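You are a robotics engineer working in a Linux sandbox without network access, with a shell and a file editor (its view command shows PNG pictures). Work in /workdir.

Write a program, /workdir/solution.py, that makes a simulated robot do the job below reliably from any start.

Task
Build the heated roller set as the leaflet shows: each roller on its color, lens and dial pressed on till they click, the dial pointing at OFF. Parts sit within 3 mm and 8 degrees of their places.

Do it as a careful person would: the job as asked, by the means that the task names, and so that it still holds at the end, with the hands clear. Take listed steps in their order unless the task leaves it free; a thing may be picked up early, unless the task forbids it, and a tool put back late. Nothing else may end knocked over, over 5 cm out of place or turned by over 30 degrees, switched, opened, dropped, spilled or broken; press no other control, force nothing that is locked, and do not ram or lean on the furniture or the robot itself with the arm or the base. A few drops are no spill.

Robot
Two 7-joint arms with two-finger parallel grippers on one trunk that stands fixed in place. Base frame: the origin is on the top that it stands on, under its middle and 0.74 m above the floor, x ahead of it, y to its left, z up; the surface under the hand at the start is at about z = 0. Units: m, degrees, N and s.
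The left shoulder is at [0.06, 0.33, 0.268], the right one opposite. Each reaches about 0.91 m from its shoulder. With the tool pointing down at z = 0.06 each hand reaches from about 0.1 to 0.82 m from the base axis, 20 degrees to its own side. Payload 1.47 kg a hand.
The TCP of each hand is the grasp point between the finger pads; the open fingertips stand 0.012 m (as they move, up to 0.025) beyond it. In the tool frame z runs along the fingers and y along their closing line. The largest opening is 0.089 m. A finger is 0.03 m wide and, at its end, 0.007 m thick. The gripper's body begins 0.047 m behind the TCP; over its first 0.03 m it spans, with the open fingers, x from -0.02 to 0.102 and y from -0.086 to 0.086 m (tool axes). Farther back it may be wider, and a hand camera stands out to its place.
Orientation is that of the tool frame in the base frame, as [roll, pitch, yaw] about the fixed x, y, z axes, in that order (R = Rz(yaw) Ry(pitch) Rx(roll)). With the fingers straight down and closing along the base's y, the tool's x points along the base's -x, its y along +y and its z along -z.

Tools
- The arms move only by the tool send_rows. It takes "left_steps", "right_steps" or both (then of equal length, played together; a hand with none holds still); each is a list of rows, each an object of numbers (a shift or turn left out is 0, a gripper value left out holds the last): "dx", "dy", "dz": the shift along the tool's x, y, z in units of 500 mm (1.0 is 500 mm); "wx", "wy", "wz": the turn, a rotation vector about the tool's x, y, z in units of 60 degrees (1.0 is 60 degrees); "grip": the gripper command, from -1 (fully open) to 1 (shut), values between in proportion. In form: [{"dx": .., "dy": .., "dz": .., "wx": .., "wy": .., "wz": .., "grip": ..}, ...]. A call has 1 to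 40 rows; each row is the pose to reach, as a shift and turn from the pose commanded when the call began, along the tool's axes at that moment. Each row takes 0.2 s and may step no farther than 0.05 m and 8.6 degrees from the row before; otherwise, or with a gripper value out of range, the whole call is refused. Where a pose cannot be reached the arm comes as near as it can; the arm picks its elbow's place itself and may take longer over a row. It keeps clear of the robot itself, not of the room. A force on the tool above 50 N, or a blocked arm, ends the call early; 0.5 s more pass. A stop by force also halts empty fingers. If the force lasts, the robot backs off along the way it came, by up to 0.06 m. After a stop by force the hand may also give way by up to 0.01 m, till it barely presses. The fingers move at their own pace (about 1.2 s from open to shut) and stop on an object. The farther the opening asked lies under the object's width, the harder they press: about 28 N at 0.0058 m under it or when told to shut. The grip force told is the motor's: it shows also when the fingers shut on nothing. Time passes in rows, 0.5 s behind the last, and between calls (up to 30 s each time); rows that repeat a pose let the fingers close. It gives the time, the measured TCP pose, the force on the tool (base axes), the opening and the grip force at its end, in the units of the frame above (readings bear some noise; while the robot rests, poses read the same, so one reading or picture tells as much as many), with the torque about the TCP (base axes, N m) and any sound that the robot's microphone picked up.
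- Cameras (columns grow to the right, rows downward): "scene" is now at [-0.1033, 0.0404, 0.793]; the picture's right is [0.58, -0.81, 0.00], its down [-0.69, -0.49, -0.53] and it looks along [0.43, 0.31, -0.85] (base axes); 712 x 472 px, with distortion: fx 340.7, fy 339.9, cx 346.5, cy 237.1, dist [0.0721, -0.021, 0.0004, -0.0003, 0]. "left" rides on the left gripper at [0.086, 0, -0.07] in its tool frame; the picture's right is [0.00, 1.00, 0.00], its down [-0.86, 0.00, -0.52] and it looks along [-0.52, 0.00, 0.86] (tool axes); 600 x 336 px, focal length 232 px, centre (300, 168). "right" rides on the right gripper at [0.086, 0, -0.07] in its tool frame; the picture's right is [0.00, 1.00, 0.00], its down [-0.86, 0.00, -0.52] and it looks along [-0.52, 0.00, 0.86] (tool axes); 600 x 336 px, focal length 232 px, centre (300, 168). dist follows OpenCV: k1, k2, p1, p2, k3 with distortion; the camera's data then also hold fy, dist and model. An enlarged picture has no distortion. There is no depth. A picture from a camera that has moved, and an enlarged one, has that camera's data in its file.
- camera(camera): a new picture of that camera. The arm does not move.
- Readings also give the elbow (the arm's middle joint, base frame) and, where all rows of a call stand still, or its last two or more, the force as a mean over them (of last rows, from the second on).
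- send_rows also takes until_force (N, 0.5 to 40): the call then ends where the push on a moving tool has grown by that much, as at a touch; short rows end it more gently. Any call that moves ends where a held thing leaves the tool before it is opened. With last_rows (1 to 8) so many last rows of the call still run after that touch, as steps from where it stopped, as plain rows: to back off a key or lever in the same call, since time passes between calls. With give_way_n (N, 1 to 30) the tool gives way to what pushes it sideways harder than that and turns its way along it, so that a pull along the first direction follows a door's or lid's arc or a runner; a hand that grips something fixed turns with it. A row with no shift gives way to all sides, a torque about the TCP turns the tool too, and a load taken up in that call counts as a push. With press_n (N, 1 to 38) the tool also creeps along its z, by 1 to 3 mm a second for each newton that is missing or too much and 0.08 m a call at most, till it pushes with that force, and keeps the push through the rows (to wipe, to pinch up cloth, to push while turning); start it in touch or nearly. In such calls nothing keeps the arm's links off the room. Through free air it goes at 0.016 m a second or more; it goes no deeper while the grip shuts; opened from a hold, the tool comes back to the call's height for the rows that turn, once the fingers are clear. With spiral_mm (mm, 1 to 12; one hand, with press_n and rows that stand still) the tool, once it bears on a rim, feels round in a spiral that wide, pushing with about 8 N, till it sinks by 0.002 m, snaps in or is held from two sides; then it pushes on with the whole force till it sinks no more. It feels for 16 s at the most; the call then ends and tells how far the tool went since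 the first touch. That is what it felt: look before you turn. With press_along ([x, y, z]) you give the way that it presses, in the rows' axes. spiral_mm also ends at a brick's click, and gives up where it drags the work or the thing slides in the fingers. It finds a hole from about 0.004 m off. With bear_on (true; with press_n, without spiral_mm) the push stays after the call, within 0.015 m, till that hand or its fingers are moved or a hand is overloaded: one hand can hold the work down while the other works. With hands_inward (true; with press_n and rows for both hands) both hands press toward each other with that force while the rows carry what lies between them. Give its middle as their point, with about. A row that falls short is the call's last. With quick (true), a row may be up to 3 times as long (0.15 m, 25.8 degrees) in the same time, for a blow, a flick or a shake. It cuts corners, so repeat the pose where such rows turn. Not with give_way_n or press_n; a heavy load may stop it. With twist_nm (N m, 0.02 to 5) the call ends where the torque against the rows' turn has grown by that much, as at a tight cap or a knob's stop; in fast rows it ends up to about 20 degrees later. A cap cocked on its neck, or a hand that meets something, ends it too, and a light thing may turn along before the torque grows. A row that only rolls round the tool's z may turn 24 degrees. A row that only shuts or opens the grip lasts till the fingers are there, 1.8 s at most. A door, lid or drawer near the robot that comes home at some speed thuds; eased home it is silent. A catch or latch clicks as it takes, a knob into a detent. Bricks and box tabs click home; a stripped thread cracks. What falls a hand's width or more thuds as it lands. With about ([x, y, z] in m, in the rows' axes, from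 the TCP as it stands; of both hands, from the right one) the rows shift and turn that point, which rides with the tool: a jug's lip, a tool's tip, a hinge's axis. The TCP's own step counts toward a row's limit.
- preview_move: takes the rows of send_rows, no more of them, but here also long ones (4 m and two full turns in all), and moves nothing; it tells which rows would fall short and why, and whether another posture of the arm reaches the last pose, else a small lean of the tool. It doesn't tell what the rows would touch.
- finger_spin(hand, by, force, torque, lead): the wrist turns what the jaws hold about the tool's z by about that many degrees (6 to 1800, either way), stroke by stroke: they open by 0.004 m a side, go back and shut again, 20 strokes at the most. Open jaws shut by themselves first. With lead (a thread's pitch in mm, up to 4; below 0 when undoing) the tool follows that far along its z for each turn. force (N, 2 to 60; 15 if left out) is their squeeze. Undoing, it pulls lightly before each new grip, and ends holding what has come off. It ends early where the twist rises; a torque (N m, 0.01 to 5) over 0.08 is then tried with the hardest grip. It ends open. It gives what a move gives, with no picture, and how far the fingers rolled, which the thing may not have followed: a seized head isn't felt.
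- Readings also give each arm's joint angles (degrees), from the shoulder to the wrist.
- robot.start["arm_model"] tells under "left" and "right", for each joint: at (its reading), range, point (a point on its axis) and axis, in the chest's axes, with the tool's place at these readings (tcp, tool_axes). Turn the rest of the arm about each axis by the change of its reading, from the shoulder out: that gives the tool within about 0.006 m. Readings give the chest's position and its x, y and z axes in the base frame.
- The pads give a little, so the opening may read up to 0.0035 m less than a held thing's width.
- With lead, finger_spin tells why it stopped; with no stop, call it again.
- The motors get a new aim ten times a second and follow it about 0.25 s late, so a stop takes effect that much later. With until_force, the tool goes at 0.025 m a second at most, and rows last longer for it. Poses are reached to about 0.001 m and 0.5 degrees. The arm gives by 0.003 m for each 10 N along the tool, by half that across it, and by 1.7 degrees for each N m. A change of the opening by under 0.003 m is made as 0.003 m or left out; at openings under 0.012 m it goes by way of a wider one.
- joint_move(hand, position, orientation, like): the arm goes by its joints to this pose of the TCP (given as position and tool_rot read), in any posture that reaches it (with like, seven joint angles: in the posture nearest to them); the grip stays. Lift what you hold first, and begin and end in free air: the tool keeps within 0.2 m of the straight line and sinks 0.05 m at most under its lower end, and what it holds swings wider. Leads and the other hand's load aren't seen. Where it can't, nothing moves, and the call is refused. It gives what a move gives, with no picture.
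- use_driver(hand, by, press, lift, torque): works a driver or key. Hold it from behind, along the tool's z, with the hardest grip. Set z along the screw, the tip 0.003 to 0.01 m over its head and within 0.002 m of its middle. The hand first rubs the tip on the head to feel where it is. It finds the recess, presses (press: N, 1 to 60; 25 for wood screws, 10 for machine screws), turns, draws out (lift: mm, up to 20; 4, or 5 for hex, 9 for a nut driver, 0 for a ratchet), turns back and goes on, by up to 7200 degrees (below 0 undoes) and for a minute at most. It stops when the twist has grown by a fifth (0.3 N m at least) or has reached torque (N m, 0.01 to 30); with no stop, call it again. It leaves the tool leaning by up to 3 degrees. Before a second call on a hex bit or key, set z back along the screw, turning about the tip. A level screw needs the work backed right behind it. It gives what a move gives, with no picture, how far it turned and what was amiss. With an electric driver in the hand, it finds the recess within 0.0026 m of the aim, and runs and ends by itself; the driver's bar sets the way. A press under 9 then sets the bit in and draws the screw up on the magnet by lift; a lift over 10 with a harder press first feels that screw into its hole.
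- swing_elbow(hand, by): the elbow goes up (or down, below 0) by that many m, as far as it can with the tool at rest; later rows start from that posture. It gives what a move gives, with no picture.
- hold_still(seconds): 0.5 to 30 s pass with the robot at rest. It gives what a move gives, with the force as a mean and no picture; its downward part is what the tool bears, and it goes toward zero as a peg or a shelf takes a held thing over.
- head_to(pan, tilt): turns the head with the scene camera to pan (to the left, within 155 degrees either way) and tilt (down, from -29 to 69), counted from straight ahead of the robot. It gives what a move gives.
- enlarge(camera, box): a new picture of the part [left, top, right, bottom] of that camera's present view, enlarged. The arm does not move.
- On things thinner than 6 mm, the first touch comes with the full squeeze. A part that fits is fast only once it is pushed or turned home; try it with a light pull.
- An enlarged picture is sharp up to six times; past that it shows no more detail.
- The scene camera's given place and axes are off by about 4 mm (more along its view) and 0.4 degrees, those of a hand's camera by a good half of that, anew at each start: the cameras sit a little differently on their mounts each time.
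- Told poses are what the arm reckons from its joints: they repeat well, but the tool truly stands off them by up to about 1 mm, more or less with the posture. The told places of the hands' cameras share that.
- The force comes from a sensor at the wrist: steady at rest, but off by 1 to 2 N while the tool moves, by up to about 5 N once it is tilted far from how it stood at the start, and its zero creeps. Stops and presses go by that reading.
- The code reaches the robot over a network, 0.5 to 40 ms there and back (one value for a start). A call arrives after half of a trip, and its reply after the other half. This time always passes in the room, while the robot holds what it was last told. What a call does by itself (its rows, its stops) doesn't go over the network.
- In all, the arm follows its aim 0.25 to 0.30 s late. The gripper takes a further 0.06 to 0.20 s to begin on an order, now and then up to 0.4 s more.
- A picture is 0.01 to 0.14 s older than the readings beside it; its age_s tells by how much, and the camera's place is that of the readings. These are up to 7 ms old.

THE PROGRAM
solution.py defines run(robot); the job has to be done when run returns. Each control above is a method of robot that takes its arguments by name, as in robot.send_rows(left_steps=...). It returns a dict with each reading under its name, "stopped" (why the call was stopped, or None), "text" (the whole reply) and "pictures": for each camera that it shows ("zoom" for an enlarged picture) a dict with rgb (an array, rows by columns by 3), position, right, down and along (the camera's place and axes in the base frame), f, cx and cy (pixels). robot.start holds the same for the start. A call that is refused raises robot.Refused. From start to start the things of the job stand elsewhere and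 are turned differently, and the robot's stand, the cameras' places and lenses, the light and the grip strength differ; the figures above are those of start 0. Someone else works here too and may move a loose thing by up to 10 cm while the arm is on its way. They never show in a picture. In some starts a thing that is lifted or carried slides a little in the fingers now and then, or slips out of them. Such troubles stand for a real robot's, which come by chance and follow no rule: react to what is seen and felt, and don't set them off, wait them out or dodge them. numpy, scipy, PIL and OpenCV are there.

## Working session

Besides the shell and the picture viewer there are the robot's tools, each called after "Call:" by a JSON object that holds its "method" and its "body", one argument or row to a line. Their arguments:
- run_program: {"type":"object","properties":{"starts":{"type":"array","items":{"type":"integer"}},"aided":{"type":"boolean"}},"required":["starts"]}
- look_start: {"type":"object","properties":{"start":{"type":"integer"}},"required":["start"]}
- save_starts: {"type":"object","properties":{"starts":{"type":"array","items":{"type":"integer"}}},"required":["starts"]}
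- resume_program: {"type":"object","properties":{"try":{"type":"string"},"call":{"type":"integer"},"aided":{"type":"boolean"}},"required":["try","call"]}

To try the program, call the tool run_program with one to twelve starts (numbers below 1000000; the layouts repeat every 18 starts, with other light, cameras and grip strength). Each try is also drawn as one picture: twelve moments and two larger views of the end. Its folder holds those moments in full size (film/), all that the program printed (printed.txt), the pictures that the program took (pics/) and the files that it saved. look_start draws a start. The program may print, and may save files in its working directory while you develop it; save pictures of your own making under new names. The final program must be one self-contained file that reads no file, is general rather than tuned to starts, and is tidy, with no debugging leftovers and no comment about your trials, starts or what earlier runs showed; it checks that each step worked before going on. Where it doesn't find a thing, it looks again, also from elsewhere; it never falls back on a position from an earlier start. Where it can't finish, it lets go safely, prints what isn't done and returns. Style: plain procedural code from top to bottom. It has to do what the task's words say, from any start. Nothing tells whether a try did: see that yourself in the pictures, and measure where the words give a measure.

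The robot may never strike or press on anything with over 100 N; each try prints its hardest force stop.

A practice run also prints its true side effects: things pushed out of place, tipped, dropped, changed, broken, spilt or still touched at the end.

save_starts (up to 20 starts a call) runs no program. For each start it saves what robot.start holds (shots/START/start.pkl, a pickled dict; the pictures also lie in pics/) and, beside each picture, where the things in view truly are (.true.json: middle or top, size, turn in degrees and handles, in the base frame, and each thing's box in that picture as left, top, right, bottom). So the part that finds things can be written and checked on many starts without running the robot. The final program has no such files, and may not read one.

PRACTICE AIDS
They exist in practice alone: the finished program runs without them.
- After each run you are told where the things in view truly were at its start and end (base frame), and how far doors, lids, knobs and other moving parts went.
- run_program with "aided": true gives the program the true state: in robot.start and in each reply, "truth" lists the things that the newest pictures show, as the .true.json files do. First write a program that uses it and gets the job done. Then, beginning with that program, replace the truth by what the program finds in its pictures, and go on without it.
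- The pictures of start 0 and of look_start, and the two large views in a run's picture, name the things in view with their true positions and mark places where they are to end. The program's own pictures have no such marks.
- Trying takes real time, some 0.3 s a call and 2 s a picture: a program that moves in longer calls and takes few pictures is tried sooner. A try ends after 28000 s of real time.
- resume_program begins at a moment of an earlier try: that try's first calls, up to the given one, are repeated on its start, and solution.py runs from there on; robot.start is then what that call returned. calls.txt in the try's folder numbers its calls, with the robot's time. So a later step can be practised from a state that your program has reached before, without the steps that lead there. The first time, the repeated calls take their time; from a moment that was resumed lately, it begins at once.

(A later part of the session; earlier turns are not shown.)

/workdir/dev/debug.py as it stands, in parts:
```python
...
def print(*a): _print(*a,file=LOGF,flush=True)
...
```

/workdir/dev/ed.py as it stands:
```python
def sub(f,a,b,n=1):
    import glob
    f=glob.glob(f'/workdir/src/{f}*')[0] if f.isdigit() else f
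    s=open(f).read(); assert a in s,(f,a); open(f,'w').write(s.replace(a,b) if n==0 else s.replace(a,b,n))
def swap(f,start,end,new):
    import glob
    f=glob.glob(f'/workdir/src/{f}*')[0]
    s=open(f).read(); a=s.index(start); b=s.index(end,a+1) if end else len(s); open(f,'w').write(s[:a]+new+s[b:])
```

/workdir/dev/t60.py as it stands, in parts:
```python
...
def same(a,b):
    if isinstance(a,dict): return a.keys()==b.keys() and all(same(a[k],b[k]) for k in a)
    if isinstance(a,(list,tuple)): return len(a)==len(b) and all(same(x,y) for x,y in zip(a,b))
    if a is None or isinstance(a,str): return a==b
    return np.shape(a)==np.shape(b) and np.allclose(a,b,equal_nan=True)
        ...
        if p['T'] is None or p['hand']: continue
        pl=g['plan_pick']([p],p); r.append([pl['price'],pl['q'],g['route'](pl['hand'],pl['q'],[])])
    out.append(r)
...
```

```bash
cd /workdir && export OMP_NUM_THREADS=1 OPENBLAS_NUM_THREADS=1 && python - <<'EOF'
exec(open('dev/ed.py').read())
sub('dev/t60.py',"pl=g['plan_pick']([p],p); r.append([pl['price'],pl['q'],g['route'](pl['hand'],pl['q'],[])])","""pl=g['plan_pick']([p],p); r.append([pl['price'],pl['q']])
        try: r.append(g['route'](pl['hand'],pl['q'],[]))
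        except g['Trouble'] as e: r.append(str(e))""")
EOF
python dev/t60.py; python dev/final.py solution.py; grep -n "log\b\|twist\|dump\|pickle\|open(" solution.py; grep -n "#" solution.py | grep -v "# ----" | cut -c1-170
```

```text
models True True
grips True
plans 6 False
unused {'run'}
grid undefined {'axes'}
plan_pick unused locals {'family', 'hand'}
2074 lines; over 120: 0 over 130: 0
965:    return np.exp((np.sum(weight * np.log(0.1 + 0.9 * share), 0) - 0.3) / (weight.sum(0) + 0.01) + 0.3 / len(seen))
15:now = {}      # the robot, its newest readings and where its hand cameras sit
16:room = {}     # fixed obstacles by name, each a list of solids
17:parts = []    # what is known of each piece of the set
33:# Poses (4 x 4 matrices; metres and degrees) and solids
94:# A solid is (pose, half sizes, radius of its upright edges, thickness of a rounded skin).
156:# What the things look like (sizes in this section are in millimetres)
158:# A model has convex `pieces`, whose outlines are its edges in a picture, `solids` to keep clear of, `marks` and
159:# `halos` (colour, points, their normals), the ways it `rests` on a level top (the usual one first), the `period` of
160:# its symmetry (0 if it is round) and, if it is part of the station, the `yaws` at which it can stand.
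162:# Ranges of hue, saturation and brightness, with the table's white as 1.
175:ROLLERS = {"large": (17.5, "purple"), "medium": (14.5, "orange"), "small": (11.5, "green")}    # radius, colour
347:# The robot's shape and kinematics
357:# Joints, tool and links with all joints at zero, measured from the shoulder.
362:LEFT_LINKS = {  # (radius, corner points) for each link; the right arm is its mirror image
476:# Moving
481:PLAY = 0.010          # how much wider than a part the fingers open
482:dice = np.random.default_rng(0)     # scatters the postures from which routes are made
717:# Pictures, and fitting models to them
899:# Finding things by their colours and edges
902:SURE = 0.6            # the least belief in a new sighting
903:LIKELY = 0.4          # and in one of a thing that is expected there
1114:# Looking at the table
1393:# Choosing grips
1395:# A grip is the tool's pose in the part's frame. Grips come in families of one width, best family first.
1397:HOVER = 0.09          # how far over its goal the hand stops to look
1398:NEAR = 0.028          # and where it looks for the second time
1399:FAIR = 330            # a plan at this price is good enough to stop looking for a better one
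1402:BODIES = {"dial": (14, 17), "lens": (7, 19.4), "tub": (15.9, 35),     # radius and height (millimetres)
1562:# Handling parts
1565:# How high over its seat a part first meets the heater.
1567:# A held part that is felt lower than this over its seat has found its way in.
1569:PROUD = 0.0027        # a cover whose handle is felt higher than this stands on the deck
1570:ASIDE = 0.11          # how far aside the deck lets the camera see past it
1571:ATTEMPTS = 15         # at each part
2009:# The job
```

```bash
cd /workdir; cat dev/t60.py; ls /tmp/src_before src; wc -l solution.py
```

```text
import glob,numpy as np,pickle
def build(d):
    g={}; exec(''.join(open(f).read() for f in sorted(glob.glob(d+'/*.py'))),g); g['log']=lambda *a:None; g['twist']=lambda T:0; return g
A,B=build('/tmp/src_before'),build('src')
def same(a,b):
    if isinstance(a,dict): return a.keys()==b.keys() and all(same(a[k],b[k]) for k in a)
    if isinstance(a,(list,tuple)): return len(a)==len(b) and all(same(x,y) for x,y in zip(a,b))
    if a is None or isinstance(a,str): return a==b
    return np.shape(a)==np.shape(b) and np.allclose(a,b,equal_nan=True)
print('models',same(A['MODELS'],B['MODELS']),list(A['COLOURS'].items())==list(B['COLOURS'].items()))
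print('grips',all(same(A[f](k),B[f](k)) for f in ('seating_grips','passing_grips','lifting_grips') for k in A['ENTRY']))
SH=pickle.load(open('runs/038_start70/shots.pkl','rb'))
out=[]
for g in (A,B):
    r=[]
    for k,i in ((20,3),(83,12),(120,12),(140,13)):
        s=SH[k]; g['now'].clear(); g['now'].update(s['now']); g['room'].clear(); g['room'].update(s['room']); g['parts'][:]=[dict(p) for p in s['parts']]
        p=g['parts'][i]
        if p['T'] is None or p['hand']: continue
        pl=g['plan_pick']([p],p); r.append([pl['price'],pl['q']])
        try: r.append(g['route'](pl['hand'],pl['q'],[]))
        except g['Trouble'] as e: r.append(str(e))
    out.append(r)
print('plans',len(out[0]),same(*out))
/tmp/src_before:
00_head.py
10_geom.py
15_models.py
20_robot.py
30_move.py
40_see.py
45_find.py
50_look.py
60_plan.py
70_handle.py
90_run.py

src:
00_head.py
10_geom.py
15_models.py
20_robot.py
30_move.py
40_see.py
45_find.py
50_look.py
60_plan.py
70_handle.py
90_run.py
2073 solution.py
```

```bash
cd /workdir; export OMP_NUM_THREADS=1 OPENBLAS_NUM_THREADS=1; cat >> dev/t60.py <<'E'
np.set_printoptions(precision=4,suppress=True,linewidth=200)
for a,b in zip(*out):
    print(same(a,b)); 
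    if not same(a,b): print(' A',a); print(' B',b)
E
time python dev/t60.py; diff /tmp/src_before/30_move.py src/30_move.py | head -150
```

```text
models True True
grips True
plans 6 False
True
True
False
 A [np.float64(354.1223281987827), array([ 49.6752, -40.2673,   1.4202, 167.4467,  -9.7713,  65.3009,  87.    ])]
 B [np.float64(382.0622803542613), array([ 79.6758, -44.9401, -29.5042, 165.9856, -29.4714,  72.3486, -75.    ])]
True
False
 A [np.float64(202.82938606122391), array([ 58.1529,  14.9317,  16.4862, 118.637 ,  -5.7223,  47.1621,  87.    ])]
 B [np.float64(226.9664638826874), array([ 25.7923,  22.265 ,  51.3732, 117.8665, -22.7005,  50.0844, -81.    ])]
True
8c8
< dice = np.random.default_rng(0)
---
> dice = np.random.default_rng(0)     # scatters the postures from which routes are made
47a48
>     """Note that the part's place is no longer known."""
67a69
>     """Balls that fill the hand as it is, with what it holds."""
106c108,109
<     cost = 0.4 * effort(high, joints(hand)) + strain(low) + strain(high) / 2 + 30000 * np.maximum(0.008 - hand_room[k], 0)
---
>     cost = 0.4 * effort(high, joints(hand)) + strain(low) + strain(high) / 2
>     cost += 30000 * np.maximum(0.008 - hand_room[k], 0)
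146c149
<         direct = norm(p - p[0] - share * (p[-1] - p[0]), axis=1).max() < 0.18 and p[:, 2].min() > min(p[0, 2], p[-1, 2]) - 0.04
---
>         swing, sag = norm(p - p[0] - share * (p[-1] - p[0]), axis=1).max(), min(p[0, 2], p[-1, 2]) - p[:, 2].min()
149c152
<         return direct and regular and free(q[::4]).all() and free(q).all()
---
>         return swing < 0.18 and sag < 0.04 and regular and free(q[::4]).all() and free(q).all()
185c188,189
<                 reply = call("joint_move", hand=hand, position=T[:3, 3].tolist(), orientation=angles.tolist(), like=q.tolist())
---
>                 reply = call("joint_move", hand=hand, position=T[:3, 3].tolist(), orientation=angles.tolist(),
>                              like=q.tolist())
real	0m3.466s
user	0m3.165s
sys	0m0.226s
```

```bash
cd /workdir; diff /tmp/src_before/60_plan.py src/60_plan.py; diff /tmp/src_before/20_robot.py src/20_robot.py
```

```text
11c11,12
< BODIES = {"dial": (14, 17), "lens": (7, 19.4), "tub": (15.9, 35), **{kind: (r - 0.9, 62) for kind, (r, _) in ROLLERS.items()}}
---
> BODIES = {"dial": (14, 17), "lens": (7, 19.4), "tub": (15.9, 35),     # radius and height (millimetres)
>           **{kind: (r - 0.9, 62) for kind, (r, _) in ROLLERS.items()}}
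36c37,38
<     contact, floor, width, spins = {"dial": (11, 2.5, 28, ROUND), "lens": (13.5, 8.8, 14, (0,)), "tub": (31.5, 19, 33, (0,))}[kind]
---
>     contact, floor, width = {"dial": (11, 2.5, 28), "lens": (13.5, 8.8, 14), "tub": (31.5, 19, 33)}[kind]
>     spins = ROUND if kind == "dial" else (0,)
51c53,54
<     return across + [grips((0, 0, height - 3), height - covered, 2 * radius, (0,), pitch, base=foot) for pitch in SLANTS]
---
>     along = [grips((0, 0, height - 3), height - covered, 2 * radius, (0,), pitch, base=foot) for pitch in SLANTS]
>     return across + along
120,121c123,124
<                         best = {"price": price[k], "hand": hand, "T": T[k], "G": family["G"][k], "width": family["width"],
<                                 "q": q[k], "back": way_back(T[k] @ family["G"][k], slanted)}
---
>                         best = {"price": price[k], "hand": hand, "T": T[k], "G": family["G"][k], "q": q[k],
>                                 "width": family["width"], "back": way_back(T[k] @ family["G"][k], slanted)}
131c134
<     """The seating grips that this hand can use while the other one holds the part with the grip G."""
---
>     """The seating grips that this hand can use while the other one holds the part with the grip G, or None."""
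141c144,146
<     return found and {"price": np.array([f[0] for f in found]), "G": np.array([f[1] for f in found]), "width": family["width"]}
---
>     if found:
>         prices, tools = map(np.array, zip(*found))
>         return {"price": prices, "G": tools, "width": family["width"]}
144a150
>     """Prices the grips for passing the part to the other hand."""
103c103
<     """Inside the joints' ranges, off the postures in which two joints line up, and with the wrist bent its usual way."""
---
>     """Inside the joints' ranges, off the postures in which two joints line up, the wrist bent its usual way."""
105c105,106
<     return inside & (np.abs(q[..., 1]) > 8) & (q[..., 1] > -70) & (q[..., 5] > 12) & (q[..., 3] > 35) & (wrist_lean(q) > 20)
---
>     shoulder, elbow, wrist = q[..., 1], q[..., 3], q[..., 5]
>     return inside & (np.abs(shoulder) > 8) & (shoulder > -70) & (elbow > 35) & (wrist > 12) & (wrist_lean(q) > 20)
116c117
< def arm_clearance(hand, q, pack, hand_balls):
---
> def arm_clearance(hand, q, pack, tool_balls):
120c121
<     around = [clearance(frames[link], LINK_BALLS[hand, link], pack) for link in LEFT_LINKS]
---
>     outside = [clearance(frames[link], LINK_BALLS[hand, link], pack) for link in LEFT_LINKS]
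122c123
<     for link, balls, others in ((5, LINK_BALLS[hand, 5], (2,)), (6, LINK_BALLS[hand, 6], (2,)), (7, hand_balls, (2, 3, 4, 5))):
---
>     for link, balls in ((5, LINK_BALLS[hand, 5]), (6, LINK_BALLS[hand, 6]), (7, tool_balls)):
124,125c125,127
<         within += [clearance(inv(frames[k]) @ frames[link], balls, LINK_PACKS[hand, k]) + 0.01 * (k == 5) for k in others]
<     return np.minimum(np.min(around, 0) - 0.005, np.min(within, 0) + 0.008)
---
>         for k in (2, 3, 4, 5) if link == 7 else (2,):
>             within.append(clearance(inv(frames[k]) @ frames[link], balls, LINK_PACKS[hand, k]) + 0.01 * (k == 5))
>     return np.minimum(np.min(outside, 0) - 0.005, np.min(within, 0) + 0.008)
```

```bash
cd /workdir; export OMP_NUM_THREADS=1 OPENBLAS_NUM_THREADS=1; sed "s#build('/tmp/src_before'),build('src')#build('/tmp/src_before'),build('/tmp/src_before')#" dev/t60.py > /tmp/t60aa.py; python /tmp/t60aa.py; cat src/60_plan.py
```

```text
models True True
grips True
plans 6 False
True
True
False
 A [np.float64(354.1223281987827), array([ 49.6752, -40.2673,   1.4202, 167.4467,  -9.7713,  65.3009,  87.    ])]
 B [np.float64(382.0622803542613), array([ 79.6758, -44.9401, -29.5042, 165.9856, -29.4714,  72.3486, -75.    ])]
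True
False
 A [np.float64(202.82938606122391), array([ 58.1529,  14.9317,  16.4862, 118.637 ,  -5.7223,  47.1621,  87.    ])]
 B [np.float64(226.9664638826874), array([ 25.7923,  22.265 ,  51.3732, 117.8665, -22.7005,  50.0844, -81.    ])]
True
# ---------------------------------------------------------------------------
# Choosing grips
# ---------------------------------------------------------------------------
# A grip is the tool's pose in the part's frame. Grips come in families of one width, best family first.

HOVER = 0.09          # how far over its goal the hand stops to look
NEAR = 0.028          # and where it looks for the second time
FAIR = 330            # a plan at this price is good enough to stop looking for a better one
ROUND = np.arange(0, 360, 15.0)
SLANTS = ((0,), (-20, 20), (-40, 40))
BODIES = {"dial": (14, 17), "lens": (7, 19.4), "tub": (15.9, 35),     # radius and height (millimetres)
          **{kind: (r - 0.9, 62) for kind, (r, _) in ROLLERS.items()}}


def grips(contact, floor, width, spins, pitches, offsets=(0,), base=np.eye(4), price=0):
    """Grips from above with the pads at the contact point and the fingers no lower than `floor` (millimetres)."""
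    spin, pitch, offset = grid(spins, pitches, offsets)
    sine, room_below = np.abs(np.sin(np.radians(pitch))), contact[2] - floor
    inset = np.minimum(16, 0.55 * room_below / np.maximum(sine, 1e-6))
    depth = (room_below - inset * sine) / np.cos(np.radians(pitch))
    G = pose(mm(contact)) @ turn("z", spin) @ shift(x=offset / 1000) @ turn("x", 180) @ turn("y", pitch)
    G = G @ shift((16 - inset) * np.sign(pitch) / 1000, 0, depth / 1000 - fingertip(width / 1000))
    return {"G": inv(base) @ G, "width": width / 1000, "price": price + 3 * np.abs(pitch)}


def seating_grips(kind):
    """The grips with which a part can be put on its seat."""
    pitches = ((0,), (-15, 15), (-30, 30), (-45, 45))
    if kind == "deck":
        along = [grips((0, 0, 18), 9, 6, (0, 180), (-pitch, pitch), around(20, 5)) for pitch in (0, 8, 15, 25)]
        return along + [grips((0, 0, 18), 9, 60, (90, 270), pitch, price=120) for pitch in pitches[:2]]
    if kind == "cover":
        return [grips((0, 0, 93), 84, width, spins, pitch, price=price) for pitch in pitches[:3]
                for width, spins, price in ((13.6, (0, 180), 0), (70, (90, 270), 120))]
    if kind in ROLLERS:
        return [grips((0, 0, 60), 38, 2 * ROLLERS[kind][0], (0,), pitch) for pitch in pitches + ((-60, 60),)]
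    contact, floor, width = {"dial": (11, 2.5, 28), "lens": (13.5, 8.8, 14), "tub": (31.5, 19, 33)}[kind]
    spins = ROUND if kind == "dial" else (0,)
    families = [grips((0, 0, contact), floor, width, spins, pitch) for pitch in pitches[:2 if kind == "lens" else 4]]
    return families + [grips((0, 0, 14), 9, width, spins, (0,), price=100)] * (kind == "dial")


def passing_grips(kind):
    """The grips at a round part's foot, which leave its top to the other hand."""
    if kind in WIDE:
        return []
    if kind == "lens":
        return [grips((-19.4, 0, 7), 1.2, 8, (0, 180), (0,), base=MODELS[kind]["rests"][0])]
    (radius, height), (_, side, foot) = BODIES[kind], MODELS[kind]["rests"]
    covered = min(0.45 * height, height - 10)
    across = [grips((covered - height / 2 - 16, 0, radius), max(2, radius - 10), 2 * radius, (0, 180), pitch, base=side)
              for pitch in SLANTS]
    along = [grips((0, 0, height - 3), height - covered, 2 * radius, (0,), pitch, base=foot) for pitch in SLANTS]
    return across + along


def lifting_grips(kind):
    """Further grips that serve to move a round part to a better place: across it, on its ends, or askew on the lens."""
    if kind in WIDE:
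        return []
    (radius, height), side = BODIES[kind], MODELS[kind]["rests"][kind != "lens"]
    floor, middle = (1.2, 2.5) if kind == "lens" else (max(2, radius - 10), 0)
    families = [family for pitch in SLANTS for family in (
        grips((middle, 0, radius), floor, 2 * radius, (0, 180), pitch, (-12, 0, 12) if pitch == (0,) else (0,), side),
        grips((0, 0, radius), floor, height, (90, 270), pitch, (-11, 0, 11) if pitch == (0,) else (0,), side, 60))]
    return families + [grips((1, 0, radius), floor, 18, ROUND, (0,), (-13, 0, 13), side, 120)] * (kind == "lens")


def period_of(kind, T):
    """The turn that leaves a part looking the same; a dial that is not upright may hide its pointer."""
    return 0 if kind == "dial" and T[2, 2] < 0.7 else MODELS[kind]["period"]


def twins(kind, T):
    """The poses in which the part looks the same as in T."""
    level = np.degrees(np.arctan2(-T[2, 1], -T[2, 0])) * (abs(T[2, 2]) < 0.98)
    return T @ turn("z", np.arange(0, 360, period_of(kind, T)) if period_of(kind, T) else level + ROUND)


def nearest_twin(kind, T, like):
    """The pose that looks the same as T and is turned most nearly as `like` is."""
    period, spin = period_of(kind, T), yaw_of(inv(T) @ like)
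    return T @ turn("z", np.round(spin / period) * period if period else spin)


def way_back(tools, slanted):
    """The shift from each tool pose to its hover pose: straight up, or back along the fingers."""
    return HOVER * (-tools[..., :3, 2] if slanted else UP + 0 * tools[..., :3, 2])


def best_way(hand, part, poses, family, slanted=False, **options):
    """For each grip of the family: the lowest price over these poses of the part, the pose, and the hover posture."""
    solids = MODELS[part["kind"]]["solids"]
    shape = len(poses), len(family["G"])
    tools = (poses[:, None] @ family["G"]).reshape(-1, 4, 4)
    back = way_back(tools, slanted)
    cargo = moved(poses[0], solids) + moved(pose(back.mean(0)) @ poses[0], solids)
    price, q = reach(hand, tools, back, open_hand(family["width"]), part, cargo, **options)
    for share in (0.2, 0.4, 0.7, 1) * slanted:
        carried = pose(share * back) @ np.repeat(poses, shape[1], 0)
        price[clearance(carried, probes(solids), packed(things([part]))) < 0.003] = np.inf
    for failed in now["failed grips"]:
        distance, angle = gap(tools, failed)
        price += 400 * ((distance < 0.004) & (angle < 20))
    price = price.reshape(shape) + np.where(clearance(family["G"], PALM_BALLS, packed(solids)) > 0.004, 0, np.inf)
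    k, each = price.argmin(0), np.arange(shape[1])
    return price[k, each], poses[k], q.reshape(shape + (7,))[k, each]


def cheapest(part, poses, families, further=lambda hand, family: 0, hands=HANDS, slanted=False, **options):
    """The cheapest way to take the part with a grip of these families, or None. `further(hand, family)` prices
    what each grip is to do afterwards."""
    best = {"price": np.inf}
    for family in families:
        for hand in hands:
            base = family["price"] + 40 * (hand != now["busy hand"])
            if best["price"] > FAIR + base.min() / 2:
                price, T, q = best_way(hand, part, poses, family, slanted, **options)
                if price.min() + base.min() < best["price"]:
                    price = price + base + further(hand, family)
                    k = np.argmin(price)
                    if price[k] < best["price"]:
                        best = {"price": price[k], "hand": hand, "T": T[k], "G": family["G"][k], "q": q[k],
                                "width": family["width"], "back": way_back(T[k] @ family["G"][k], slanted)}
    return best if best["price"] < np.inf else None


def seating_price(part, owner):
    """Prices the grips for putting the part on the owner's seat."""
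    return lambda hand, family: best_way(hand, part, twins(part["kind"], seat_of(owner)), family)[0]


def receiving_grips(part, hand, G, width):
    """The seating grips that this hand can use while the other one holds the part with the grip G, or None."""
    kind, found = part["kind"], []
    holder = packed(moved(G, PALM + finger_solids(width + PLAY)))
    for family in seating_grips(kind)[:2] + seating_grips(kind)[4:] * (kind == "dial"):
        usable = seating_price(part, part)(hand, family) < np.inf
        balls = open_hand(family["width"])
        for spin in turn("z", ROUND[::2] if kind != "dial" else np.zeros(1)):
            free = usable & (clearance(spin @ family["G"], balls, holder) > 0.002)
            crosswise = 60 * np.abs((spin @ family["G"])[:, :3, 1] @ G[:3, 1])
            found += zip((family["price"] + crosswise)[free], spin @ family["G"][free])
    if found:
        prices, tools = map(np.array, zip(*found))
        return {"price": prices, "G": tools, "width": family["width"]}


def receiving_price(part):
    """Prices the grips for passing the part to the other hand."""
    return lambda hand, family: np.array([0 if receiving_grips(part, OTHER[hand], G, family["width"]) else np.inf
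                                          for G in family["G"]])


def plan_pick(candidates, owner):
    """Which of these like parts to take for the owner's seat, and how: best with a grip that seats it, else with one
    from which it can be handed over, else with any that lifts it."""
    kind, plans = owner["kind"], []
    ways = ((0, seating_grips(kind), seating_price(owner, owner)), (100, passing_grips(kind), receiving_price(owner)),
            (400 * (1 + owner["moves"]), seating_grips(kind) + lifting_grips(kind), lambda hand, family: 0))
    for toll, families, further in ways:
        for part in candidates:
            if all(plan["price"] > toll + FAIR for plan in plans):
                way = part, twins(kind, part["T"]), families, further
                plan = cheapest(*way) or cheapest(*way, slanted=True)
                plans += [dict(plan, part=part, toll=toll, price=plan["price"] + toll)] if plan else []
    return min(plans, key=lambda plan: plan["price"], default=None)
```

```bash
cd /workdir; export OMP_NUM_THREADS=1 OPENBLAS_NUM_THREADS=1; sed -i "s#s=SH\[k\];#s=__import__('copy').deepcopy(SH[k]);#" dev/t60.py; python dev/t60.py; python dev/final.py solution.py; wc -l solution.py; md5sum solution.py
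```

```text
models True True
grips True
plans 6 True
True
True
True
True
True
True
unused {'run'}
grid undefined {'axes'}
plan_pick unused locals {'family', 'hand'}
2074 lines; over 120: 0 over 130: 0
2073 solution.py
b74c04a7efcdbf4eed931be47634211e  solution.py
```

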